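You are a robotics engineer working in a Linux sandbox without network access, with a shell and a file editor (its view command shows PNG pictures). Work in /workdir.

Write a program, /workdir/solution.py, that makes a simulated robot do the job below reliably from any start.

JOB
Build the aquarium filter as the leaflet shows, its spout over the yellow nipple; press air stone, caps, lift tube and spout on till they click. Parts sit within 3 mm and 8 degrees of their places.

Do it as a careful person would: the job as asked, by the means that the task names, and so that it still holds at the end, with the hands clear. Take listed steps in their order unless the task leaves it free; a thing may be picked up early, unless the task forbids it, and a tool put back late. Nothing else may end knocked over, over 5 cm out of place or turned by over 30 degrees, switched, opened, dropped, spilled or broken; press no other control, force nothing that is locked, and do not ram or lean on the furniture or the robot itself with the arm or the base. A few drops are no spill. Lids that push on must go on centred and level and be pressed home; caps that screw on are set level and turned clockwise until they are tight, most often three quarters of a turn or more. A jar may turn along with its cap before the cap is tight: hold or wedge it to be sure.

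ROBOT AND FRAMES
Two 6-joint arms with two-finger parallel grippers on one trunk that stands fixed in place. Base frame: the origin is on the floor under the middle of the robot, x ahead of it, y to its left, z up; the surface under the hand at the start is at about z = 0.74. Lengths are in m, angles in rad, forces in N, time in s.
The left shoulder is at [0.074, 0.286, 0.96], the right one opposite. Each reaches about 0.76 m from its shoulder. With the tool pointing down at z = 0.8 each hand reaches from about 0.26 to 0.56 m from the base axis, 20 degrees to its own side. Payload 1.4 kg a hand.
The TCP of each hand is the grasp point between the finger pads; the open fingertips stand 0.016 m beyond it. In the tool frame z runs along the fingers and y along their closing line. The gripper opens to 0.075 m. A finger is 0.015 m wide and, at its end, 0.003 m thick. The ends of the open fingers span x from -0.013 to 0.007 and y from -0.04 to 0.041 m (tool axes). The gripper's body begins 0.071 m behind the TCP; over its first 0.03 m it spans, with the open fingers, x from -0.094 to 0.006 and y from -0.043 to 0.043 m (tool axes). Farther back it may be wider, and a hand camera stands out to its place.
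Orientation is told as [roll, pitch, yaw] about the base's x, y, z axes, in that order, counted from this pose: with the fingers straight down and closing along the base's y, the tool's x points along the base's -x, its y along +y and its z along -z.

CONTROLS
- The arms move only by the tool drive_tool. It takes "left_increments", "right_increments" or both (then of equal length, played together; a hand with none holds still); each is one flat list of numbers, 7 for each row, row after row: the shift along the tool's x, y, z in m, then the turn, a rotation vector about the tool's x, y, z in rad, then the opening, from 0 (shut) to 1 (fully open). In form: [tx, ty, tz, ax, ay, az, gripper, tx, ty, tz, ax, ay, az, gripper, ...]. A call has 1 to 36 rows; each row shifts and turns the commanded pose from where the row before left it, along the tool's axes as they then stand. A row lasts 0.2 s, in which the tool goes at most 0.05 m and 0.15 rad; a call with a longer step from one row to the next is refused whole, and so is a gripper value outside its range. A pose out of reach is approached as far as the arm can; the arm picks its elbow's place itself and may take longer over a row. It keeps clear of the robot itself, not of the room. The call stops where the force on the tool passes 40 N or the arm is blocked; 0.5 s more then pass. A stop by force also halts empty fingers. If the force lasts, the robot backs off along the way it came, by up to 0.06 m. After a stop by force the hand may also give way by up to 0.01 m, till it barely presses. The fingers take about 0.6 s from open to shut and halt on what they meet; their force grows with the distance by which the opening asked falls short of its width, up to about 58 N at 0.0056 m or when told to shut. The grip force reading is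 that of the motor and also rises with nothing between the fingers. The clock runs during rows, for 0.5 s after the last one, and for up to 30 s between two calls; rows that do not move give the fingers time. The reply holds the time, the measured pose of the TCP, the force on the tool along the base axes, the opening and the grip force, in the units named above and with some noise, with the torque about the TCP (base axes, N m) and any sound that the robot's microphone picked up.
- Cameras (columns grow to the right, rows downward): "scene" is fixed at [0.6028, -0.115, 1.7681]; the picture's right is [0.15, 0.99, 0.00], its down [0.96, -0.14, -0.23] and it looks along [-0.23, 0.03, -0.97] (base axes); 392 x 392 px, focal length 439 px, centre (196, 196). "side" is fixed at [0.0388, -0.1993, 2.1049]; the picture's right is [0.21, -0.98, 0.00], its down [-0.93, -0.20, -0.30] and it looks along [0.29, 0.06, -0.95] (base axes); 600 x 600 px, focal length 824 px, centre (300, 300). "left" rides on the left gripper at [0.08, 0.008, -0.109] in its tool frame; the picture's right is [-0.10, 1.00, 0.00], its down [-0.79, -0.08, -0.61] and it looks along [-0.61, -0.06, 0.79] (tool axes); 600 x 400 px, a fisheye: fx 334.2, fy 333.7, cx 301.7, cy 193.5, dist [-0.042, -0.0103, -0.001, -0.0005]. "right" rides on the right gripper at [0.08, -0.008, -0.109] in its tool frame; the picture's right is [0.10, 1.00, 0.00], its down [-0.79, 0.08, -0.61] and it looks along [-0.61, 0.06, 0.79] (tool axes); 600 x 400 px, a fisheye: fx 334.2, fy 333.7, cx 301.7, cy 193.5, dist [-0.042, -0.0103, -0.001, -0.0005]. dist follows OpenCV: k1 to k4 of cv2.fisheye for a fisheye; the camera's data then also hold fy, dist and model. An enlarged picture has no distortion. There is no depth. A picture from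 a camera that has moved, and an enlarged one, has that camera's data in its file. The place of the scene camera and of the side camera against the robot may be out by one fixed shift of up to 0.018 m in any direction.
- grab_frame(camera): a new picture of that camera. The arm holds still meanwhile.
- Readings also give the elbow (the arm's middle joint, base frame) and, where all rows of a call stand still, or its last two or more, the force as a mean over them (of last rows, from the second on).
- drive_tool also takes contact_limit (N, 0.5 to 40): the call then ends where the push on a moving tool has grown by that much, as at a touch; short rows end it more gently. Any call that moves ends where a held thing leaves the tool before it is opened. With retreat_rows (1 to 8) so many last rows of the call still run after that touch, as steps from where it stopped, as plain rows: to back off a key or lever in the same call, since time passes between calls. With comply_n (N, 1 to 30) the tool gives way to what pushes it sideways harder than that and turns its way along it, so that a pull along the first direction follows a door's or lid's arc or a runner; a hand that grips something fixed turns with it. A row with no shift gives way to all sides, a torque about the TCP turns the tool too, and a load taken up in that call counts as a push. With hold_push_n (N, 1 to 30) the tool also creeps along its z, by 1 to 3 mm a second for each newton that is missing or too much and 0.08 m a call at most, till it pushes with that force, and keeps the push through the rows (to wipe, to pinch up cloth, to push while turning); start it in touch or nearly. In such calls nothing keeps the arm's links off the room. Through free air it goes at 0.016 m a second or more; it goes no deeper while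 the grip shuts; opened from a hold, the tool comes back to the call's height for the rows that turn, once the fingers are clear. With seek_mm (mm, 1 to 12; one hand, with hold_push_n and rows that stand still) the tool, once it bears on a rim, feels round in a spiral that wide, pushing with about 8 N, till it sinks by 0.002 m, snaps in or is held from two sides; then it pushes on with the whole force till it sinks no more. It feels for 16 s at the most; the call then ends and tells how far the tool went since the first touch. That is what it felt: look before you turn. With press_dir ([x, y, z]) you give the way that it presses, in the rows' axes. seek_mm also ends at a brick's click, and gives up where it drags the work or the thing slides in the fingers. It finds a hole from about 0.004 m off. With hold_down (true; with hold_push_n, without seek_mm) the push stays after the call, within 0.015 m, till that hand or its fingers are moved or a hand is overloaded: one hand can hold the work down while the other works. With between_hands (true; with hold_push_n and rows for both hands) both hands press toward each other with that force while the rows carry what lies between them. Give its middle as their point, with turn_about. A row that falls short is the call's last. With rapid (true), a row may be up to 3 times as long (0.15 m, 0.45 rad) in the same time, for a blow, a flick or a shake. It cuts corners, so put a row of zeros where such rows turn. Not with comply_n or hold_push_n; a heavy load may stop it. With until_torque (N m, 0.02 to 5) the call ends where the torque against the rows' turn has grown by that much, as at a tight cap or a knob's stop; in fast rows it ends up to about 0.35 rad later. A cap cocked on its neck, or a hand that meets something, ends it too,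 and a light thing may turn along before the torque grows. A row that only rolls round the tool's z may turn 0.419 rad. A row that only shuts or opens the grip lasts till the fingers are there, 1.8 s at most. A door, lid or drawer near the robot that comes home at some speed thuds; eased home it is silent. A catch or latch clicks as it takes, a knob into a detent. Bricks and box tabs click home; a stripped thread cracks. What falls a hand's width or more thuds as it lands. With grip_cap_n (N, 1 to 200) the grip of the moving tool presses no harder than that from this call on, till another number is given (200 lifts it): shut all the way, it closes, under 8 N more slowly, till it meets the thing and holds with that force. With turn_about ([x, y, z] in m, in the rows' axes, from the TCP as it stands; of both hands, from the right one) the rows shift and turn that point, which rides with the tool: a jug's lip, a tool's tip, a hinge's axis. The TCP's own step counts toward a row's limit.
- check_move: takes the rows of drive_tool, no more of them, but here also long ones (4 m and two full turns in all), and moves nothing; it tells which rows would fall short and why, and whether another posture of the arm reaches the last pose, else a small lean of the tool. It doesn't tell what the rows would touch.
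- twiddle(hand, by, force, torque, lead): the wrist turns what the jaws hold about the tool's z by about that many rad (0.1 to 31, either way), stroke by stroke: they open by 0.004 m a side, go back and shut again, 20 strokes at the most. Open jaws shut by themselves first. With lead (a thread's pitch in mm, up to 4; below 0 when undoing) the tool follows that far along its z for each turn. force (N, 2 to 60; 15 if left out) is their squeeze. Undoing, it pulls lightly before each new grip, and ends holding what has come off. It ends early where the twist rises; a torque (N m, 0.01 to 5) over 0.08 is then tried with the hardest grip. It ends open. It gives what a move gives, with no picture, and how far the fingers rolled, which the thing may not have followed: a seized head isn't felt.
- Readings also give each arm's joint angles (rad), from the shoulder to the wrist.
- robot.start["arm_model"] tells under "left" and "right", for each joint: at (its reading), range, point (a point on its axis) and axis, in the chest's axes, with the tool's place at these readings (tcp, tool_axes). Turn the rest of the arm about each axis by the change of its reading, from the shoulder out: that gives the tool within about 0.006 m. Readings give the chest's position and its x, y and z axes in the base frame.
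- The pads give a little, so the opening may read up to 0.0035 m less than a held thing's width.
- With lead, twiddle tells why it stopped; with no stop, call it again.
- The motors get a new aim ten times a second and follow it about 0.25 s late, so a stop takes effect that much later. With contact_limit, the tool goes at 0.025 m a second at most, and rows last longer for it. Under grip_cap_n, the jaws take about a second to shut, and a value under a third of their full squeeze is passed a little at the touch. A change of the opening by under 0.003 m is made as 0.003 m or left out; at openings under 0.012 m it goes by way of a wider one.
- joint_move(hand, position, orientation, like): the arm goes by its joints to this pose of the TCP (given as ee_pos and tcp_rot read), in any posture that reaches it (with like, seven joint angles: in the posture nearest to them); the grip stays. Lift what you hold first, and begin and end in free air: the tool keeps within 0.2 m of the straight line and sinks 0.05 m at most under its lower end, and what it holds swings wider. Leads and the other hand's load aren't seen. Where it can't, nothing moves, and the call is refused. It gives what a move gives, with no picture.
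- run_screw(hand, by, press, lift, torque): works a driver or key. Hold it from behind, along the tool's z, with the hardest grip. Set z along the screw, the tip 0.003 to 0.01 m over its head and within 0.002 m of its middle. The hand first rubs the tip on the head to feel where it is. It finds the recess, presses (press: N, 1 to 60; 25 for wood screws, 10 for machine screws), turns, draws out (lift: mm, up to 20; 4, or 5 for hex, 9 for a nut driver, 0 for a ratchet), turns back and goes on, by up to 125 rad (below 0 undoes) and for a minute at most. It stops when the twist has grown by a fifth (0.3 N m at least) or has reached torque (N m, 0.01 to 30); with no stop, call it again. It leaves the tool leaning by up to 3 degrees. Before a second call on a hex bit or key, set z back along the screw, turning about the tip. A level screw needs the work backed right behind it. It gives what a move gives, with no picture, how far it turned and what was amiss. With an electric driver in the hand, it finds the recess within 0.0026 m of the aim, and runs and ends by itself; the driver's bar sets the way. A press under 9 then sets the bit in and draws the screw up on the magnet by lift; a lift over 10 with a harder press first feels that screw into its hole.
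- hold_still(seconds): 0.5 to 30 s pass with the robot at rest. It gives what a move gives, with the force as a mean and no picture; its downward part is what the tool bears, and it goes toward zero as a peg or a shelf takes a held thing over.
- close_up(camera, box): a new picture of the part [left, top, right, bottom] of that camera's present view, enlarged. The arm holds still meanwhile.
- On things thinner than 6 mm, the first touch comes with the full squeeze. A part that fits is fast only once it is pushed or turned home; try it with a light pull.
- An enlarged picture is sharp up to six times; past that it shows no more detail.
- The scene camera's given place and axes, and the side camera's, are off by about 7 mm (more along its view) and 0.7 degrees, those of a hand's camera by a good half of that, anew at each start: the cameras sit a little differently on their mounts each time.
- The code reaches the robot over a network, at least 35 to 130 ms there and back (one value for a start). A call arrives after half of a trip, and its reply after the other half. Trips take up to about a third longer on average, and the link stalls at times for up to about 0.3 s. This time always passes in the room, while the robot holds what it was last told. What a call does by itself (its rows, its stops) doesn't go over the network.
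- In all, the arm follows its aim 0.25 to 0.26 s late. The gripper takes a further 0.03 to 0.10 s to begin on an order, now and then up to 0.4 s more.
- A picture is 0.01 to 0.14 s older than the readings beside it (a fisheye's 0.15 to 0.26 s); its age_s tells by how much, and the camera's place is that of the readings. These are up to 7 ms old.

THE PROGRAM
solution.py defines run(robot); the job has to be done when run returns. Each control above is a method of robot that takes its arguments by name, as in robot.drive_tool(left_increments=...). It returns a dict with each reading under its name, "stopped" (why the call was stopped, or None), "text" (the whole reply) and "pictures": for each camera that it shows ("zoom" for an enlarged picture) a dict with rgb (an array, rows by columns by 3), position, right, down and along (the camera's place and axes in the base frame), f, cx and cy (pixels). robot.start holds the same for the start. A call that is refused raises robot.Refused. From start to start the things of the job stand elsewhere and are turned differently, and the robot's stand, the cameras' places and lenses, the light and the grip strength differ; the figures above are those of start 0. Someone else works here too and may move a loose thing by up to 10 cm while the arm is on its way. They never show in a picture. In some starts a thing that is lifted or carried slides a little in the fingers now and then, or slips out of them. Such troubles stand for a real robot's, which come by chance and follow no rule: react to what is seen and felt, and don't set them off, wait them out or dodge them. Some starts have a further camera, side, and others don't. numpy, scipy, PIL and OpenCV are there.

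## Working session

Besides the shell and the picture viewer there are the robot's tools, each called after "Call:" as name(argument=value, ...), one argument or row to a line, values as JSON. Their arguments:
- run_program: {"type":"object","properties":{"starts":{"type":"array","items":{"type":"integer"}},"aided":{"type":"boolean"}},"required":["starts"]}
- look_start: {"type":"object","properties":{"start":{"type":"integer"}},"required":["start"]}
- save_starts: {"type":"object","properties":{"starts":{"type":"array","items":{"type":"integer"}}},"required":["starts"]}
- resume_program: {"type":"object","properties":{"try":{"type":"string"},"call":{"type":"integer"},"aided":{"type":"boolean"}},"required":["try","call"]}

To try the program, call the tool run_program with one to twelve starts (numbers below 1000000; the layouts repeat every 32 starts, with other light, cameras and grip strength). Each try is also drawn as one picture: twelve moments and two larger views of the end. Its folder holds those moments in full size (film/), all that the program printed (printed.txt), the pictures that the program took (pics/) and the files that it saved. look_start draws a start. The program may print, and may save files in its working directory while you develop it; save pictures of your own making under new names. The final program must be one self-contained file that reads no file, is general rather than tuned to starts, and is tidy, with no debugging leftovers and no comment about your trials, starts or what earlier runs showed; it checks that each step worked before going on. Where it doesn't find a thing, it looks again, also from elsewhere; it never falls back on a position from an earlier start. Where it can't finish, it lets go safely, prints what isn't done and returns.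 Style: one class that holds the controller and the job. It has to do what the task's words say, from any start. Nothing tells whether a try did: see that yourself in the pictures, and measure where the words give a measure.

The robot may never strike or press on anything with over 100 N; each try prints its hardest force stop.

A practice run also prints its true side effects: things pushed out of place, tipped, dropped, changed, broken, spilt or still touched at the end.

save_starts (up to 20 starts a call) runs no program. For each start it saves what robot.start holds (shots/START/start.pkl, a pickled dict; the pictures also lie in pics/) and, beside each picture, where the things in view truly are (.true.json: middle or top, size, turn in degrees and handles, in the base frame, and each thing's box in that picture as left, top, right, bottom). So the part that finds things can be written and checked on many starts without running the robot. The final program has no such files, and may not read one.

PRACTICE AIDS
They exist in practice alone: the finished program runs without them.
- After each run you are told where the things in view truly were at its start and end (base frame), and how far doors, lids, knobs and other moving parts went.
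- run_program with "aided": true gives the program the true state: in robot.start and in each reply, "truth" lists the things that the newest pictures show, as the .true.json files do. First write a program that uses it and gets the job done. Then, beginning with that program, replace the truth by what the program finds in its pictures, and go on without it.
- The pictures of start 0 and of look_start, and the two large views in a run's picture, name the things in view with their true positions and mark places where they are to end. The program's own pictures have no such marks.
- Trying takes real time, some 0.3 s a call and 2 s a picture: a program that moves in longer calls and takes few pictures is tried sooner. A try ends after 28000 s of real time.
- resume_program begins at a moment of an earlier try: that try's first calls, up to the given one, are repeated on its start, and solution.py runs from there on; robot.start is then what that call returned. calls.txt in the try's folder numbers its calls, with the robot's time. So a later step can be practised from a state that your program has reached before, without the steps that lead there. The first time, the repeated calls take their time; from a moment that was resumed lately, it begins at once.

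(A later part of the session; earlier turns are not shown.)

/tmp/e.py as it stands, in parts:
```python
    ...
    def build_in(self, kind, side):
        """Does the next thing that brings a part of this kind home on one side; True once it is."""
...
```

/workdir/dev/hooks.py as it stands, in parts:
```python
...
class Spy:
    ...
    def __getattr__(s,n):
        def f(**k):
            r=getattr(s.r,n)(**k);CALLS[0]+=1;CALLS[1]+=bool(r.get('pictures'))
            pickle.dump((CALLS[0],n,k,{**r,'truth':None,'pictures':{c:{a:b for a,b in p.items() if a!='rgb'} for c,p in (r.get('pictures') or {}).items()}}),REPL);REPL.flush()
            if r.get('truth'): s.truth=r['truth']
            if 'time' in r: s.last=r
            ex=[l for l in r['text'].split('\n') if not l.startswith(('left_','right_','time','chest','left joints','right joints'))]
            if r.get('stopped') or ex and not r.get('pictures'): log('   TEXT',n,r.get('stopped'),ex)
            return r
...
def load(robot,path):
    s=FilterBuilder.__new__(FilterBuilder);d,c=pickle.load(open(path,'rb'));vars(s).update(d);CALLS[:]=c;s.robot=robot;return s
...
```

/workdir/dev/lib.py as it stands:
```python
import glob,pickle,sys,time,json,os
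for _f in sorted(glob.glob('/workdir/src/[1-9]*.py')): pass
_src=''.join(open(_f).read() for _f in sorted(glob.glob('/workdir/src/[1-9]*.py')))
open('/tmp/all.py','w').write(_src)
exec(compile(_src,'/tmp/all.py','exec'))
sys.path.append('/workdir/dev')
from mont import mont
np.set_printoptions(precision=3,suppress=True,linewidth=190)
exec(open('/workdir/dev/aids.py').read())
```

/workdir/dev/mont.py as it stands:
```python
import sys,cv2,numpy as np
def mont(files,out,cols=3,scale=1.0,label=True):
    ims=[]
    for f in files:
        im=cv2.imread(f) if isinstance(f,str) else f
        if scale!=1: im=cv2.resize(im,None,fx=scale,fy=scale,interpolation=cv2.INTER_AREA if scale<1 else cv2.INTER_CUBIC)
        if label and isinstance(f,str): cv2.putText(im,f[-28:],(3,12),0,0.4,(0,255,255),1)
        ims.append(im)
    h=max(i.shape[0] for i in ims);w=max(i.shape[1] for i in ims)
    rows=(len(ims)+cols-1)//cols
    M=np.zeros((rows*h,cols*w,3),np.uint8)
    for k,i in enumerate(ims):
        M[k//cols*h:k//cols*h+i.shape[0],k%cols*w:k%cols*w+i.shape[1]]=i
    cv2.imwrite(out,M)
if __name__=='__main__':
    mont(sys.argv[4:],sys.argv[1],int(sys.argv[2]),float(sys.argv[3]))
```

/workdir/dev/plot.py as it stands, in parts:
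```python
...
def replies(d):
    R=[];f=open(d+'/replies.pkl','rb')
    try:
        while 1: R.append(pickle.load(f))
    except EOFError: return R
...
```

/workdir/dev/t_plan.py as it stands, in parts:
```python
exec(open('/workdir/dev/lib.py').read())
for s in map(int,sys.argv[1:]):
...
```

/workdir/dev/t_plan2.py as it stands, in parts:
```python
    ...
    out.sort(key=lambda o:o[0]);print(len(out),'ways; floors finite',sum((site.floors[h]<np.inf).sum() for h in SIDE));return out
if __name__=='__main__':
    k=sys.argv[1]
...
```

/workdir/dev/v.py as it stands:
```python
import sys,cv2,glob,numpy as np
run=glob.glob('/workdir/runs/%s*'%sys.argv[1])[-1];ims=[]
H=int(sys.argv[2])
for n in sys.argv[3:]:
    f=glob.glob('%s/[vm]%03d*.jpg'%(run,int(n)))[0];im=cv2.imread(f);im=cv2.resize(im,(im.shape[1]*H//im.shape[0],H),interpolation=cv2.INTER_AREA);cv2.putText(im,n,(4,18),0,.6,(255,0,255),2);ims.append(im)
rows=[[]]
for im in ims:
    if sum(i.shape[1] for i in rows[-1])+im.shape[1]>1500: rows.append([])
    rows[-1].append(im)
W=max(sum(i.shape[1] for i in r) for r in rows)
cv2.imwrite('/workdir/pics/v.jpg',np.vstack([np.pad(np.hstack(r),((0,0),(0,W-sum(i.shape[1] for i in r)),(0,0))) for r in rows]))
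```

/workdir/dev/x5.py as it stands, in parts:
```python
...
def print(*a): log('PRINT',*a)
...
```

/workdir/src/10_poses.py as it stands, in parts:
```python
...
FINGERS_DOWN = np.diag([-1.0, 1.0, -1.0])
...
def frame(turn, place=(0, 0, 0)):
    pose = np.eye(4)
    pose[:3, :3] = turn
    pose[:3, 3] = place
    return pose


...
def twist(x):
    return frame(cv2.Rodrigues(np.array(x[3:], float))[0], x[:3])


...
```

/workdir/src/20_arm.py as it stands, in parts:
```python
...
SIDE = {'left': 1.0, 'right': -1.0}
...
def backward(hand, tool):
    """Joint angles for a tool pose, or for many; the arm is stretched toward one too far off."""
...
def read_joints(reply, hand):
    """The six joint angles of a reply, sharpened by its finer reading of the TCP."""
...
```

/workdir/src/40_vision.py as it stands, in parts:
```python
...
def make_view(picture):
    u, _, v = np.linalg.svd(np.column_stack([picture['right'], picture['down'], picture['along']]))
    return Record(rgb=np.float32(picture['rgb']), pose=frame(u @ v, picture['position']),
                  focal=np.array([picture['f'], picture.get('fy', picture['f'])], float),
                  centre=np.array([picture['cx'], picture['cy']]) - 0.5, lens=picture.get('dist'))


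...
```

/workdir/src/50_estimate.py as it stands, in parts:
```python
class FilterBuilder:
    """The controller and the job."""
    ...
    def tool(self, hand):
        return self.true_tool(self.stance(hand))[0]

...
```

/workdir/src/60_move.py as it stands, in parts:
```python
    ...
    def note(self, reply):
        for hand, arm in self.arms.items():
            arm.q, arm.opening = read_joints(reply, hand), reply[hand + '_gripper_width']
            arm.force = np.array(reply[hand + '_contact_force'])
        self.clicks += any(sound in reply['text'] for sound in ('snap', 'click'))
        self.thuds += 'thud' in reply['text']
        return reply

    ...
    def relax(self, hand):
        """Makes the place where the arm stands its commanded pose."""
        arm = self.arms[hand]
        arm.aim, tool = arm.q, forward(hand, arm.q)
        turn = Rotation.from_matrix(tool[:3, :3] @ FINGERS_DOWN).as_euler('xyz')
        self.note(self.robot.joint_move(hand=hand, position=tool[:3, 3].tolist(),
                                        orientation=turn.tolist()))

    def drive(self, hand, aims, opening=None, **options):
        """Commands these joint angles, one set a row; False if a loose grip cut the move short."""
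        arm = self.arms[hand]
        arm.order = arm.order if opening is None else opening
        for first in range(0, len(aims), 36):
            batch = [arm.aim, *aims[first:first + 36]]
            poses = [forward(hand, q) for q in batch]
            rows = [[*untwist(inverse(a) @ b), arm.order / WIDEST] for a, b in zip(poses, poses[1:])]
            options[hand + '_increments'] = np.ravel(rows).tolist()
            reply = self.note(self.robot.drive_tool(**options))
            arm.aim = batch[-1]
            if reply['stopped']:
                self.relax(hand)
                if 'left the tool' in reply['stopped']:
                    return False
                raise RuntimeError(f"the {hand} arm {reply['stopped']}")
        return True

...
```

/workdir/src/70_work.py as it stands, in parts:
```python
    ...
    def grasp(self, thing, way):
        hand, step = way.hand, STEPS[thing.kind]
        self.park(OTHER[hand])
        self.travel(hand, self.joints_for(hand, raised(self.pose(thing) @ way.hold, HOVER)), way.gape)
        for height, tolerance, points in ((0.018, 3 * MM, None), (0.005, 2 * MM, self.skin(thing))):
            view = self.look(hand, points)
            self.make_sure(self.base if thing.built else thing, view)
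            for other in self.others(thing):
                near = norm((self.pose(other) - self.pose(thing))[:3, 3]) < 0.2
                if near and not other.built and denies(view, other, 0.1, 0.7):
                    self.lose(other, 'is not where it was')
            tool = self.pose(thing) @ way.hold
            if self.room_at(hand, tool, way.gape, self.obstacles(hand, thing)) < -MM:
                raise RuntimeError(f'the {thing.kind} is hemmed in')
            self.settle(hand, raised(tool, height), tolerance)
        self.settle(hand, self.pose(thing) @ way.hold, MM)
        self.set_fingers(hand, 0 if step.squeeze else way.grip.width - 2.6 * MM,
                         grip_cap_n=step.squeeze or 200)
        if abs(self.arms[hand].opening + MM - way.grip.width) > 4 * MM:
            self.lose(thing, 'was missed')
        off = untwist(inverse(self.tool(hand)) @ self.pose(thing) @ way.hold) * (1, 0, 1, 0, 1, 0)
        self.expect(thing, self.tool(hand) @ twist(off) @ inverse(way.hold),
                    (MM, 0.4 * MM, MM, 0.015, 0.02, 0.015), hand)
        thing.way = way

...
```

View /workdir/pics/v.jpg

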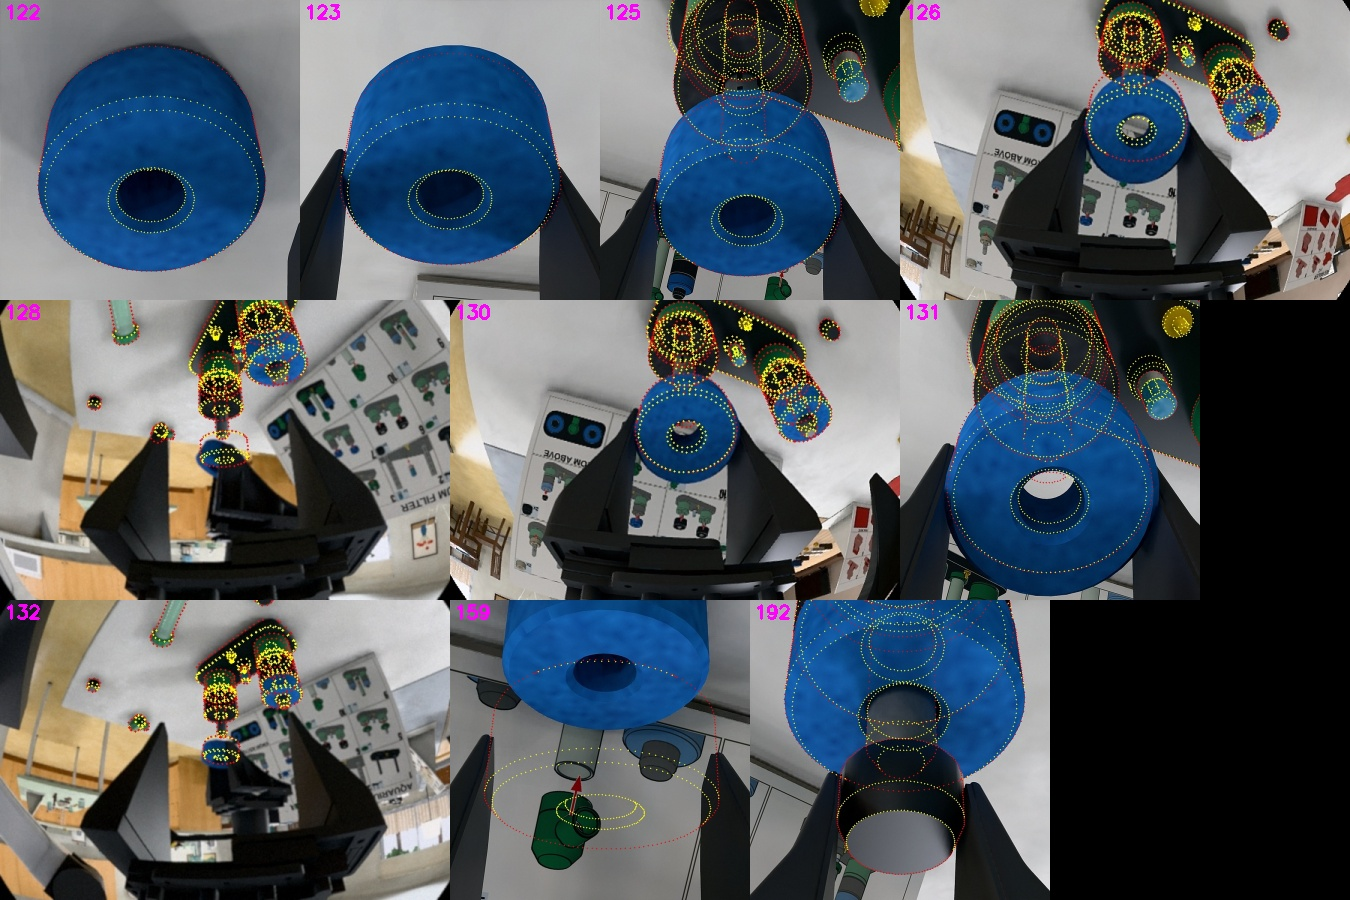

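```bash
cd /workdir && cat > dev/r.py <<'EOF'
exec(open('/workdir/dev/lib.py').read())
def replies(run):
    f=open(glob.glob('/workdir/runs/%s*'%run)[-1]+'/replies.pkl','rb');out=[]
    try:
        while 1: out.append(pickle.load(f))
    except Exception: return out
if __name__=='__main__':
    h=sys.argv[2];R=replies(sys.argv[1])
    for rng in sys.argv[3:]:
        a,b=map(int,rng.split('-'))
        for n,name,k,r in R:
            if a<=n<=b and 'time' in r:
                rows=np.reshape(k.get(h+'_increments',[]),(-1,7))
                print(n,name[:5],len(rows),'t%.0f'%r['time'],read_joints(r,h),np.array(r[h+'_ee_pos']),'F',r[h+'_contact_force'],'w %.1f/%.1f'%(r[h+'_gripper_width']*1e3,rows[-1,6]*75 if len(rows) else 0),'g',r[h+'_finger_force'],(r['stopped'] or '')[:60])
EOF
python3 dev/r.py 019_start65 right 380-386 408-433 450-456 515-525
```

```text
380 drive 15 t637 [-0.07   0.748  1.475  0.699 -0.04  -0.082] [ 0.499 -0.328  0.809] F [-4.9, -0.1, 0.5] w 74.3/74.0 g 0.1 
382 drive 6 t639 [-0.067  0.786  1.511  0.62  -0.039 -0.08 ] [ 0.5   -0.327  0.785] F [1.5, -0.2, 1.6] w 74.3/74.0 g 0.1 
383 drive 4 t640 [-0.065  0.784  1.517  0.618 -0.037 -0.08 ] [ 0.499 -0.326  0.784] F [4.0, -0.3, -1.6] w 74.3/74.0 g 0.1 
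384 drive 4 t642 [-0.064  0.78   1.523  0.612 -0.037 -0.077] [ 0.498 -0.325  0.784] F [5.3, -1.3, -0.9] w 74.3/74.0 g 0.1 
385 drive 4 t643 [-0.066  0.78   1.524  0.611 -0.037 -0.073] [ 0.498 -0.326  0.784] F [2.9, -0.6, -0.5] w 74.3/74.0 g 0.1 
386 drive 4 t644 [-0.065  0.778  1.527  0.609 -0.037 -0.075] [ 0.498 -0.326  0.784] F [4.4, 0.1, -1.4] w 74.3/74.0 g 0.0 
408 drive 3 t673 [-0.067  0.814  1.544  0.57  -0.038 -0.075] [ 0.495 -0.326  0.766] F [-2.2, 0.4, -1.3] w 74.3/74.0 g 0.0 
409 drive 3 t674 [-0.069  0.814  1.527  0.592 -0.038 -0.075] [ 0.495 -0.327  0.77 ] F [-3.5, 0.1, -1.1] w 74.3/74.0 g 0.0 
410 drive 4 t675 [-0.069  0.805  1.545  0.567 -0.038 -0.075] [ 0.497 -0.327  0.769] F [5.5, -0.3, -1.3] w 74.3/74.0 g 0.1 
411 drive 4 t677 [-0.069  0.806  1.546  0.562 -0.037 -0.075] [ 0.497 -0.327  0.769] F [1.6, 0.7, 0.0] w 74.3/74.0 g 0.0 
412 drive 4 t678 [-0.068  0.806  1.548  0.559 -0.04  -0.075] [ 0.497 -0.327  0.768] F [3.0, 0.1, -0.1] w 74.3/74.0 g 0.1 
413 drive 4 t680 [-0.068  0.806  1.551  0.558 -0.037 -0.077] [ 0.496 -0.327  0.768] F [4.6, -0.4, 0.1] w 74.3/74.0 g 0.1 
414 drive 3 t681 [-0.067  0.806  1.551  0.562 -0.037 -0.072] [ 0.495 -0.326  0.768] F [2.2, 0.6, 0.2] w 74.3/74.0 g 0.0 
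415 drive 3 t682 [-0.068  0.806  1.555  0.557 -0.037 -0.07 ] [ 0.495 -0.326  0.767] F [0.4, 0.4, -0.7] w 52.2/53.4 g 0.8 stopped in row 2 (right hand): the held thing left the tool;
416 joint 0 t682 [-0.067  0.806  1.555  0.557 -0.037 -0.07 ] [ 0.495 -0.326  0.767] F [0.6, -0.2, 0.1] w 52.4/0.0 g 1.6 
417 drive 3 t684 [-0.067  0.806  1.555  0.557 -0.037 -0.07 ] [ 0.495 -0.326  0.767] F [0.9, -0.4, -1.2] w 52.4/53.4 g 1.2 
418 drive 6 t686 [-0.067  0.709  1.51   0.674 -0.039 -0.07 ] [ 0.499 -0.326  0.817] F [0.9, 0.5, -2.3] w 52.4/53.4 g 0.0 
420 drive 11 t689 [ 0.296  0.628  1.23   1.065 -0.03   0.045] [ 0.475 -0.166  0.918] F [0.9, -0.1, 1.0] w 52.4/53.4 g 0.9 
422 drive 5 t691 [ 0.285  0.666  1.155  1.124 -0.026  0.037] [ 0.48  -0.171  0.921] F [-8.1, -2.7, -1.8] w 52.2/53.4 g 0.9 
424 drive 4 t693 [ 0.289  0.675  1.165  1.113 -0.019  0.038] [ 0.479 -0.17   0.915] F [0.6, 1.7, 2.5] w 52.4/53.4 g 0.9 
425 drive 3 t694 [ 0.292  0.676  1.194  1.091 -0.026  0.044] [ 0.477 -0.168  0.907] F [1.1, -0.5, 1.3] w 52.4/53.4 g 0.7 
426 drive 4 t695 [ 0.285  0.681  1.209  1.068 -0.025  0.037] [ 0.479 -0.171  0.901] F [0.3, 0.4, 2.1] w 52.4/53.4 g 1.0 
427 drive 5 t697 [ 0.292  0.677  1.264  1.009 -0.025  0.042] [ 0.478 -0.168  0.889] F [3.3, 0.6, 7.5] w 53.1/53.4 g 4.5 
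428 drive 4 t698 [ 0.287  0.678  1.267  1.005 -0.023  0.04 ] [ 0.478 -0.171  0.887] F [2.5, 2.6, 9.4] w 53.1/53.4 g 4.9 
429 drive 3 t700 [ 0.288  0.677  1.268  1.006 -0.025  0.04 ] [ 0.478 -0.17   0.888] F [-0.2, 0.4, 4.0] w 53.1/53.4 g 4.5 
430 drive 3 t701 [ 0.29   0.679  1.269  1.004 -0.025  0.04 ] [ 0.478 -0.169  0.887] F [0.7, 1.5, 6.0] w 53.1/53.4 g 5.1 
431 drive 3 t702 [ 0.288  0.676  1.269  1.005 -0.025  0.04 ] [ 0.478 -0.17   0.888] F [-1.5, -0.1, -0.6] w 52.9/53.4 g 4.2 
432 drive 5 t703 [ 0.287  0.651  1.142  1.146 -0.026  0.04 ] [ 0.478 -0.17   0.93 ] F [-1.9, -0.4, -2.6] w 52.4/53.4 g 0.5 
450 drive 3 t729 [ 0.29   0.688  1.259  1.003 -0.023  0.042] [ 0.48  -0.169  0.885] F [1.2, 0.6, 5.0] w 54.7/53.4 g 13.3 
451 drive 3 t730 [ 0.291  0.686  1.265  0.998 -0.023  0.042] [ 0.48  -0.169  0.885] F [-2.2, -0.3, 6.5] w 55.0/53.4 g 15.0 
452 drive 3 t731 [ 0.29   0.683  1.265  0.998 -0.023  0.042] [ 0.48  -0.169  0.886] F [2.4, 1.0, 2.5] w 54.5/53.4 g 11.5 
453 drive 5 t733 [ 0.289  0.672  1.136  1.134 -0.022  0.042] [ 0.481 -0.169  0.923] F [1.2, 0.3, 0.6] w 52.4/53.4 g 0.9 stopped in row 4 (right hand): the held thing left the tool;
454 joint 0 t734 [ 0.289  0.672  1.136  1.134 -0.022  0.042] [ 0.481 -0.169  0.923] F [0.0, -0.8, -0.6] w 52.4/0.0 g 0.9 
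455 drive 3 t735 [ 0.29   0.672  1.115  1.161 -0.023  0.042] [ 0.479 -0.169  0.928] F [-3.0, -1.8, -1.9] w 52.4/53.4 g 1.3 
515 drive 3 t813 [0.405 1.178 0.877 0.551 0.047 0.154] [ 0.606 -0.067  0.771] F [-4.4, -2.5, 1.3] w 73.8/74.0 g 0.0 
516 drive 3 t814 [0.405 1.19  0.867 0.552 0.047 0.15 ] [ 0.607 -0.067  0.768] F [-0.7, -0.7, 0.9] w 73.8/74.0 g 0.0 
517 drive 3 t816 [0.405 1.186 0.89  0.552 0.045 0.152] [ 0.601 -0.069  0.762] F [8.6, 1.9, -1.6] w 73.8/74.0 g 0.1 
518 drive 4 t817 [0.403 1.183 0.869 0.556 0.045 0.152] [ 0.607 -0.068  0.77 ] F [-2.8, -0.9, -0.7] w 73.8/74.0 g 0.1 
519 drive 3 t818 [0.405 1.185 0.89  0.541 0.047 0.152] [ 0.604 -0.068  0.764] F [-1.6, -1.7, 0.3] w 73.8/74.0 g 0.1 
520 drive 3 t819 [0.405 1.183 0.868 0.558 0.047 0.152] [ 0.606 -0.067  0.77 ] F [-0.8, -0.6, -1.3] w 73.8/74.0 g 0.1 
521 drive 3 t821 [0.406 1.184 0.878 0.546 0.047 0.152] [ 0.606 -0.067  0.768] F [0.2, 0.5, 0.1] w 73.8/74.0 g 0.0 
522 drive 3 t823 [0.405 1.184 0.878 0.549 0.047 0.152] [ 0.606 -0.067  0.768] F [-2.7, -0.1, -0.8] w 54.3/53.4 g 0.0 
523 drive 6 t825 [0.404 1.125 0.825 0.663 0.047 0.152] [ 0.605 -0.069  0.809] F [-1.4, -0.1, -2.2] w 53.6/53.4 g 0.1 
525 drive 14 t829 [0.909 0.739 1.52  0.35  0.024 0.138] [0.372 0.103 0.817] F [0.2, 0.0, 2.0] w 53.6/53.4 g 0.1 
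```

```bash
cd /workdir && cat > /tmp/a.py <<'EOF'
__name__='x'
exec(open('/workdir/dev/r.py').read())
R=replies('019_start65')
h='right';aim=None;out=[]
for n,name,k,r in R:
    if 'time' not in r: continue
    q=read_joints(r,h)
    if name=='joint_move' and k['hand']==h:
        aim=frame(Rotation.from_euler('xyz',k['orientation']).as_matrix()@FINGERS_DOWN,k['position'])
    elif h+'_increments' in k:
        for row in np.reshape(k[h+'_increments'],(-1,7)): aim=aim@twist(row[:6])
    if aim is not None and 318<n<392: print(n,name[:5],k.get('hand',''),'R' if h+'_increments' in k else ' ',((backward(h,aim)-q)*1e3).round(),(q*1e3).round(),(r['stopped'] or '')[:40], [l for l in r['text'].split('\n') if not l.startswith(('left','right','time','chest','stopped'))])
EOF
python3 /tmp/a.py | awk '{k=$0; sub(/^[0-9]+/,"",k); if(k!=p)print; p=k}' | cut -c1-170 | awk 'NR<14 || NR>24' | head -70; ls runs
```

```text
320 drive  R [  6.  24.  -1. -10.   8.   2.] [-448.  410. 2149.  368.    2.   79.]  []
322 drive  R [  4.  24.  -3. -13.   0.  -6.] [-445.  446. 2163.  322.    9.   75.]  []
323 drive  R [  0.   7.  -5. -16. -11.   7.] [-445.  446. 2162.  318.    5.   75.]  []
324 drive  R [  2.  25.  -6. -14. -11.  -5.] [-446.  461. 2163.  301.    4.   73.]  []
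325 drive  R [  3.  26.  -5. -11.  -9.  -2.] [-446.  460. 2163.  298.    2.   70.] stopped in row 2 (right hand): the held  []
326 joint right   [ 0. -0. -0.  0. -0.  0.] [-446.  460. 2163.  298.    2.   70.]  []
327 drive  R [ 0. -0. -0.  0. -0.  0.] [-446.  460. 2163.  298.    2.   70.]  []
328 drive  R [  1. -17.  -8.   6.  -3.   6.] [-443.  346. 2106.  465.    2.   72.]  []
330 drive  R [ 6. 12. -4. -2. -4. -2.] [ 289.  662. 1162. 1107.  -30.   40.]  []
332 drive  R [ -5. -16.   6.  -6. -12.  -5.] [ 282.  659. 1172. 1094.  -40.   38.]  []
333 drive  R [-0.  4. -7.  6.  4. -2.] [ 283.  658. 1176. 1100.  -35.   35.]  []
335 drive  R [ -2. -14.  17. -15.  -7.  -4.] [ 280.  658. 1179. 1092.  -47.   35.]  []
336 drive  R [-1.  0.  4. -4.  3. -5.] [ 282.  659. 1197. 1079.  -42.   35.]  []
361 drive    [-15. -16.  18.   4.   1. -14.] [-890. -251. 1889. 1349.    3.    9.]  []
364 drive    [-14. -16.  18.   5.   1. -14.] [-891. -251. 1889. 1349.    4.    9.]  []
366 drive    [-15. -16.  18.   4.   1. -14.] [-890. -251. 1889. 1349.    3.    9.]  []
379 drive    [-14. -16.  18.   5.   1. -14.] [-891. -251. 1889. 1349.    4.    9.]  []
380 drive  R [ 10.  -5.  30. -20.  -7.   1.] [ -70.  748. 1475.  699.  -40.  -82.]  []
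382 drive  R [  9.  -3.  47. -24.   5.  12.] [ -67.  786. 1511.  620.  -39.  -80.]  []
383 drive  R [  8. -28.  48. -24.   4.  14.] [ -65.  784. 1517.  618.  -37.  -80.]  []
384 drive  R [  8. -29.  46. -20.  -1.  13.] [ -64.  780. 1523.  612.  -37.  -77.]  []
385 drive  R [  3. -32.  48. -20.  -2.  11.] [ -66.  780. 1524.  611.  -37.  -73.]  []
386 drive  R [  9. -33.  47. -18.  -2.   5.] [ -65.  778. 1527.  609.  -37.  -75.]  []
387 drive  R [  9. -30.  44. -18.  -2.  13.] [ -65.  772. 1531.  608.  -37.  -75.]  []
388 drive  R [  9. -28.  42. -13.  -2.  13.] [ -64.  770. 1534.  614.  -37.  -75.]  []
390 drive  R [  4.  -5.  50. -28.  -3.   4.] [ -67.  807. 1539.  581.  -37.  -75.]  []
391 drive  R [  3. -12.  29. -13.  -3.   4.] [ -68.  806. 1523.  610.  -37.  -75.]  []
003_start21
003_start29
003_start3
004_start0
005_start0
005_start21
006_start11
006_start16
006_start23
006_start27
007_start0
008_start0
009_start0
010_start0
011_start0
011_start21
012_start0
013_start0
014_start0
015_start0
016_start0
017_start34
017_start36
017_start38
017_start39
017_start42
017_start46
017_start47
017_start52
017_start56
017_start58
017_start59
017_start61
018_start64
018_start65
018_start66
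018_start67
019_start64
019_start65
```

```bash
cd /workdir && cat > /tmp/a.py <<'EOF'
__name__='x'
exec(open('/workdir/dev/r.py').read())
for run in sorted(glob.glob('runs/01[1-69]*/replies.pkl')):
    run=run.split('/')[1];R=replies(run);last=None;cap={};s=''
    for n,name,k,r in R:
        for h in SIDE:
            if h+'_increments' in k:
                cap[h]=k.get('grip_cap_n',cap.get(h));o=k[h+'_increments'][-1]*75;w=r[h+'_gripper_width']*1e3
                if 46.5<w<55.9 and (40<o<56 or w<54.3 and abs(w-51.7)>.5):
                    if last!=n-1 and last!=n-2: s+='\n   %d o%.1f cap%s:'%(n,o,cap[h])
                    s+=' %.1f/%.1f'%(w,r[h+'_finger_force'])+('!' if r['stopped'] else '')+('[F%.0f]'%r[h+'_contact_force'][2] if r[h+'_contact_force'][2]>4 else '');last=n
    print(run,s)
EOF
python3 /tmp/a.py | cut -c1-330
```

```text
011_start0 
011_start21 
012_start0 
013_start0 
014_start0 
   330 o53.4 cap200: 53.3/1.3 53.3/0.6 53.3/0.5 53.3/0.4 53.3/0.3 53.3/0.4 53.3/0.7 53.3/0.5 53.3/1.1 53.3/1.5 53.3/0.8 53.3/0.7 53.3/1.2
   358 o53.4 cap200: 53.3/0.1!
015_start0 
   331 o53.4 cap200: 53.3/0.7 53.3/0.8 53.3/0.6 53.3/0.7 53.3/1.2 53.3/0.8 53.3/0.1 53.3/1.1 53.3/0.6 53.3/0.9 53.3/0.8 53.3/1.1 53.3/1.8 53.6/2.3 53.3/0.6! 53.3/0.3 53.3/0.7
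   365 o53.4 cap200: 53.3/0.6 53.3/0.2 53.3/0.8 53.3/0.5 53.3/1.0 53.3/0.8 53.3/0.9 53.3/0.8 53.3/1.1 53.3/0.7 53.3/0.1 53.3/0.2
   391 o53.4 cap200: 52.3/0.1! 52.3/0.9 52.3/0.6 52.3/0.5 52.3/0.9 52.3/0.8 52.3/0.4 52.3/0.8 52.3/0.8 52.3/0.9 52.3/0.3 52.3/0.5 52.3/0.9
   420 o53.4 cap200: 53.3/1.3! 53.3/0.3 53.3/0.8 53.3/0.7 53.3/0.3 53.3/0.8 53.3/0.5 53.3/0.1 53.3/0.6 53.3/0.8 53.3/0.4 53.3/0.9 53.3/0.8
016_start0 
019_start64 
   263 o53.4 cap200: 52.6/0.2! 52.4/0.8 52.6/0.3 52.6/0.3 52.4/0.9 52.4/0.4 52.4/0.7 52.4/0.6 52.6/1.9 52.6/0.6 52.4/0.2 52.6/0.8 52.4/0.5 52.6/0.7
   291 o53.4 cap200: 52.0/1.2! 52.0/1.0 52.0/1.1 52.0/0.8 52.0/0.4 52.0/1.1 52.0/0.9 52.0/0.9 52.2/1.3 52.0/1.0 52.0/1.0 52.0/0.6 52.0/0.8 52.0/0.2
   323 o53.4 cap200: 53.1/0.8! 53.1/0.7 53.1/0.6 53.1/0.9 53.1/1.6 53.1/1.1 53.1/0.4 53.1/1.0 53.1/0.5 52.9/0.5 53.1/0.4 53.1/1.0
   373 o53.4 cap200: 53.3/1.5! 53.3/0.7 53.3/0.9 53.3/0.7 53.3/0.6 53.3/0.6 53.3/0.5 53.3/0.7 53.3/1.0 53.3/0.5 53.3/1.4 53.3/0.4
   430 o54.6 cap200: 54.7/0.0 54.7/0.2 54.7/0.2
   553 o50.4 cap200: 50.4/0.0 50.4/0.1 50.4/0.0 50.4/0.0 50.4/0.1 50.4/0.1 50.4/0.1 50.4/0.2 50.4/0.0
019_start65 
   300 o53.4 cap200: 53.1/0.3 53.1/0.4 53.1/1.0 53.1/0.6 53.1/0.7 53.1/0.2 53.1/0.3 53.1/0.4 53.1/1.0 53.1/0.7 53.1/0.3
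   325 o53.4 cap200: 52.4/2.4! 52.4/1.7 52.2/0.2 52.2/0.7 52.2/1.6 52.2/1.8 52.2/1.6 52.4/1.5 52.2/1.0 52.2/1.2 52.4/2.3 52.2/0.4 52.2/0.3 52.2/1.2
   359 o53.4 cap200: 52.2/1.0! 52.2/1.2 52.2/0.7 52.2/1.5 52.2/0.8 52.0/0.1 52.2/1.2 52.0/0.7 52.2/0.9 52.0/0.8 52.2/0.8 52.0/0.5 52.0/0.9
   415 o53.4 cap200: 52.2/0.8! 52.4/1.2 52.4/0.0 52.4/0.9 52.2/0.9 52.4/0.9 52.4/0.7 52.4/1.0 53.1/4.5[F8] 53.1/4.9[F9] 53.1/4.5 53.1/5.1[F6] 52.9/4.2 52.4/0.5 52.2/0.7 52.2/0.5 52.4/0.8
   441 o53.4 cap200: 52.4/0.5 52.2/0.5 52.4/0.6 52.2/0.7 52.4/1.0 52.4/0.5 52.2/0.4 53.1/4.9[F7] 54.3/11.2[F6] 54.7/13.3[F5] 55.0/15.0[F6] 54.5/11.5 52.4/0.9! 52.4/1.3 52.4/0.9
   462 o53.4 cap200: 52.2/0.9 52.2/0.8 52.4/0.2 52.4/1.3 52.4/0.8 52.4/1.1 52.9/2.7 52.9/3.2 52.9/3.1 52.9/3.1 52.7/2.2 52.9/3.8 52.9/2.6
   522 o53.4 cap200: 54.3/0.0 53.6/0.1 53.6/0.1 53.6/0.0 53.6/0.1
   566 o53.4 cap200: 51.5/0.5 51.5/0.6 51.7/1.6 51.7/0.5 51.7/0.8 51.5/0.7 51.5/0.1 54.5/0.0 54.5/0.1 54.5/0.1
```

```bash
cd /workdir && for r in 012_start0 013_start0; do python3 dev/r.py $r right 329-350 | sed 's/\[[^]]*\]//' | cut -c1-130; echo; done; ls runs/013_start0 | head -30 | tr '\n' ' '
```

```text
329 drive 4 t519  [ 0.384 -0.109  0.762] F [1.7, 2.4, -1.7] w 74.1/74.0 g 0.1 
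330 drive 3 t520  [ 0.383 -0.112  0.756] F [-2.3, 0.1, 2.2] w 74.1/74.0 g 0.0 
331 drive 3 t522  [ 0.384 -0.106  0.755] F [-1.8, -2.1, 1.1] w 74.1/74.0 g 0.0 
332 drive 3 t523  [ 0.387 -0.108  0.757] F [0.4, 0.7, -1.8] w 74.1/74.0 g 0.1 
333 drive 3 t524  [ 0.384 -0.108  0.757] F [3.0, 1.7, -2.1] w 74.1/74.0 g 0.0 
334 drive 3 t527  [ 0.384 -0.108  0.757] F [1.7, 0.1, 0.0] w 41.1/0.0 g 8.9 
335 drive 6 t530  [ 0.388 -0.109  0.805] F [0.4, 1.2, -2.5] w 32.5/0.0 g 9.5 
337 drive 10 t533  [ 0.481 -0.059  0.915] F [-5.9, -2.6, -0.5] w 32.5/0.0 g 9.4 
339 drive 4 t535  [ 0.482 -0.059  0.911] F [-0.6, 0.0, 2.5] w 32.5/0.0 g 9.8 
340 drive 3 t536  [ 0.48  -0.056  0.908] F [0.4, -1.0, 1.1] w 32.5/0.0 g 9.6 
342 drive 4 t539  [ 0.479 -0.056  0.9  ] F [-3.2, -2.4, -0.5] w 32.5/0.0 g 9.4 
343 drive 3 t540  [ 0.481 -0.057  0.9  ] F [-4.5, -2.3, -0.9] w 32.5/0.0 g 9.7 
344 drive 3 t541  [ 0.483 -0.059  0.902] F [3.4, 3.5, -0.4] w 32.5/0.0 g 9.3 
345 drive 3 t542  [ 0.481 -0.057  0.903] F [3.8, 0.3, -1.4] w 32.5/0.0 g 9.9 
346 drive 3 t544  [ 0.481 -0.054  0.899] F [0.3, -1.9, 2.4] w 32.5/0.0 g 9.4 
347 drive 4 t545  [ 0.482 -0.056  0.898] F [0.8, 0.0, 1.9] w 32.5/0.0 g 9.9 
348 drive 4 t546  [ 0.483 -0.057  0.896] F [1.1, -0.7, 5.0] w 32.5/0.0 g 8.9 
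349 drive 3 t548  [ 0.483 -0.057  0.896] F [1.5, 1.3, 3.8] w 32.5/0.0 g 9.1 
350 drive 3 t549  [ 0.481 -0.058  0.892] F [0.8, 0.3, 1.1] w 73.8/74.0 g 0.0 


calls.txt film film.png log.txt pics printed.txt replies.pkl solution.py 
```

```bash
cd /workdir && awk -F'[[ ]' '$2>=424 && $2<=431' runs/019_start64/log.txt | cut -c1-200; grep -hoE "look (left|right) .*\*cap:[^ ]*" runs/019_start6*/log.txt | sed -E 's/\[.*\*cap//' | tr '\n' ' '; echo;  awk -F'[[ ]' '$2>=700 && $2<=716' runs/019_start65/log.txt | cut -c1-200; python3 dev/v.py 019_start64 300 128 129 170 171 172
```

```text
[424 p127 960s] look right [0.  0.1 0.2] +blac:0.36/42%/15
[424 p127 960s] INSPECT cap 1 [  0.5  60.1 126.6] True
[424 p127 960s] CHECKPOINT cap-1
[424 p127 960s] PLAN cap -1 [ 590.1 -255.1    0.5] cost 1.9 right seat tilts [24.  24.1] fall 0.0 w 26.4 0.5s
[427 p128 966s] look right [ 0.  -0.8 -0.3] 
[428 p128 967s]   settle tol 3.0 miss 1.0 in 1
[429 p129 969s] look right [ 0.1 -0.2 -0.2] cap:0.82/100%/2
[429 p129 969s] PRINT Trying again: the cap is hemmed in.
[431 p129 970s] STOCK () {'thorough': 0}
look right :0.56/47%/0 look right :0.82/59%/2 look right :0.73/53%/1 look left :0.70/44%/6 look right :0.89/52%/0 look right :0.70/67%/3 look right :0.69/60%/0 look left :0.83/52%/1 look left :0.67/53%/17 look right :0.55/45%/0 look right :0.58/54%/0 look right :0.40/50%/1 look right :0.65/54%/0 look right :0.62/45%/0 look right :0.57/59%/1 look right :0.36/51%/1 look left :0.65/39%/0 look left :0.79/36%/1 look right :0.86/47%/0 look right :0.84/58%/1 look right :0.66/50%/0 look left :0.68/55%/1 look left :0.71/52%/2 
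[700 p230 1515s] look right [-0.  -0.9  0.3] base:0.59/31%/4 +cap:0.20/100%/318 +lid:0.27/45%/76 +lid:0.56/36%/522
[700 p230 1515s] INSPECT cap -1 [  0.6 -59.5 126.7] True
[700 p230 1515s] CHECKPOINT lift0
[700 p230 1516s] PLAN lift tube 0 [ 330.2 -162.9   17.2] cost 2.1 right seat tilts [31.8 60.2] fall 0.0 w 25.0 0.6s
[703 p231 1523s] look right [ 0.3  0.6 -0.2] 
[705 p231 1525s]   settle tol 3.0 miss 1.7 in 2
[706 p232 1526s] look right [0.  0.3 0.3] lift:0.64/55%/2
[708 p232 1528s]   settle tol 2.0 miss 1.7 in 2
[710 p232 1529s]   settle tol 1.0 miss 0.9 in 2
[711 p232 1531s]   grasp lift tube right w 24.6
[713 p233 1535s] look right [-0.5 -0.4 -0.4] *lift:0.61/36%/2
[713 p233 1541s] PRINT Trying again: row 19 steps farther than a row can; nothing moved.
[715 p234 1545s] look right [-0.1 -0.3 -0.2] *lift:0.77/38%/4
[716 p234 1548s]   settle tol 3.0 miss 2.8 in 1
```

View /workdir/pics/v.jpg

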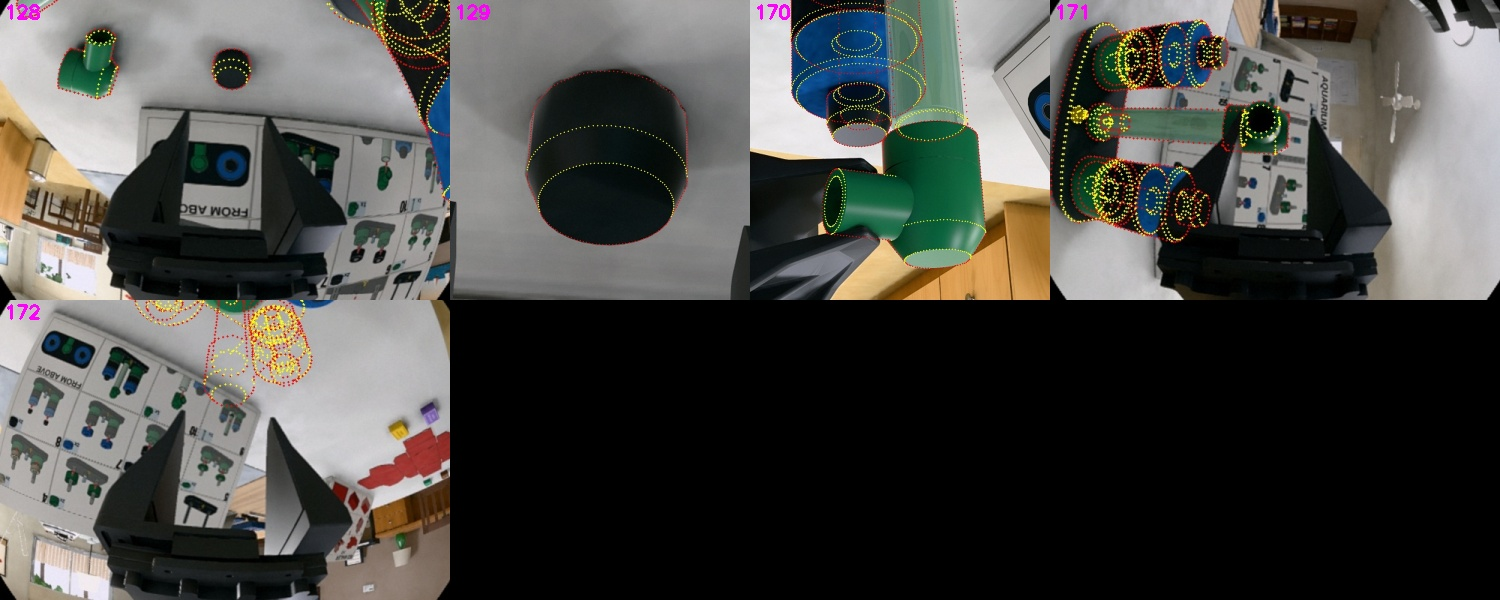

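```bash
cd /workdir && ls runs/019_start64/pics | sed -n '1,12p;255,262p' | tr '\n' ' '; du -sh runs/019_start64 runs; df -h /workdir | tail -1; sed -n '1,4p;427,429p' runs/019_start64/calls.txt | cut -c1-150
```

```text
000_left.json 000_left.png 000_right.json 000_right.png 000_scene.json 000_scene.png 000_side.json 000_side.png 006_scene.json 006_scene.png 007_zoom.json 007_zoom.png 444_zoom.json 444_zoom.png 447_left.json 447_left.png 448_zoom.json 448_zoom.png 464_right.json 464_right.png 630M	runs/019_start64
2.6G	runs
/dev/vda        252G  4.9G   77G   6% /
1 0.8 s joint_move
2 1.6 s joint_move
3 5.7 s drive_tool
4 8.5 s drive_tool
427 678.5 s grab_frame
428 680.6 s drive_tool
429 680.7 s close_up
```

```bash
cd /workdir && du -sh runs/019_start64/pics; ls -la runs/019_start64/ck_* | awk '{print $5/1e6,$9,$10}' | tr '\n' ';'; cat > dev/replay.py <<'EOF'
__name__='x'
exec(open('/workdir/dev/r.py').read())
class Done(BaseException): pass
class Replay:
    class Refused(Exception): pass
    def __init__(s,run,first,last=1e9):
        s.dir=glob.glob('/workdir/runs/%s*'%run)[-1];s.R=replies(run);s.i=first;s.last=last
        files=sorted([f for f in glob.glob(s.dir+'/pics/*.png') if '/000_' not in f],key=lambda f:int(os.path.basename(f).split('_')[0]))
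        s.files=dict(zip([n for n,_,_,r in s.R if r['pictures']],files))
    def __getattr__(s,name):
        def f(**k):
            if s.i>=s.last: raise Done
            n,nm,kk,r=s.R[s.i];s.i+=1;assert nm==name,(n,nm,name)
            return {**r,'pictures':{c:{**p,'rgb':cv2.imread(s.files[n])[...,::-1]} for c,p in r['pictures'].items()}}
        return f
def restore(run,tag,last=1e9):
    B=FilterBuilder.__new__(FilterBuilder);d,c=pickle.load(open(glob.glob('/workdir/runs/%s*'%run)[-1]+'/ck_%s.pkl'%tag,'rb'));vars(B).update(d);B.robot=Replay(run,c[0],last);return B
EOF
cat > /tmp/a.py <<'EOF'
exec(open('/workdir/dev/replay.py').read())
B=restore('019_start64','cap-1',429)
old=B.room_at
def ra(hand,tool,o,world):
    r=old(hand,tool,o,world)
    if B.robot.i>424: print(B.robot.i,r,tool[:3].ravel())
    return r
B.room_at=ra
try: B.build_in('cap',-1)
except RuntimeError as e: print(e)
print(len(B.values))
EOF
python3 /tmp/a.py
```

```text
135M	runs/019_start64/pics
25.1704 runs/019_start64/ck_air s0.pkl;32.4168 runs/019_start64/ck_black-1.pkl ;31.0758 runs/019_start64/ck_black1.pkl ;35.2819 runs/019_start64/ck_blue-1.pkl ;33.8724 runs/019_start64/ck_blue1.pkl ;39.4934 runs/019_start64/ck_cap-1.pkl ;37.4801 runs/019_start64/ck_cap1.pkl ;26.4697 runs/019_start64/ck_cup-1.pkl ;25.8274 runs/019_start64/ck_cup1.pkl ;29.9676 runs/019_start64/ck_lid-1.pkl ;28.952 runs/019_start64/ck_lid1.pkl ;42.0479 runs/019_start64/ck_lift0.pkl ;28.0336 runs/019_start64/ck_ring-1.pkl ;27.2047 runs/019_start64/ck_ring1.pkl ;44.3653 runs/019_start64/ck_spout0.pkl ;427 0.01701273097014932 [-0.913  0.027  0.407  0.585  0.024  1.    -0.011 -0.255 -0.407 -0.    -0.913  0.76 ]
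429 -0.0022228402273408096 [-0.894  0.207  0.398  0.585  0.189  0.978 -0.084 -0.254 -0.407 -0.    -0.913  0.76 ]
the cap is hemmed in
996
```

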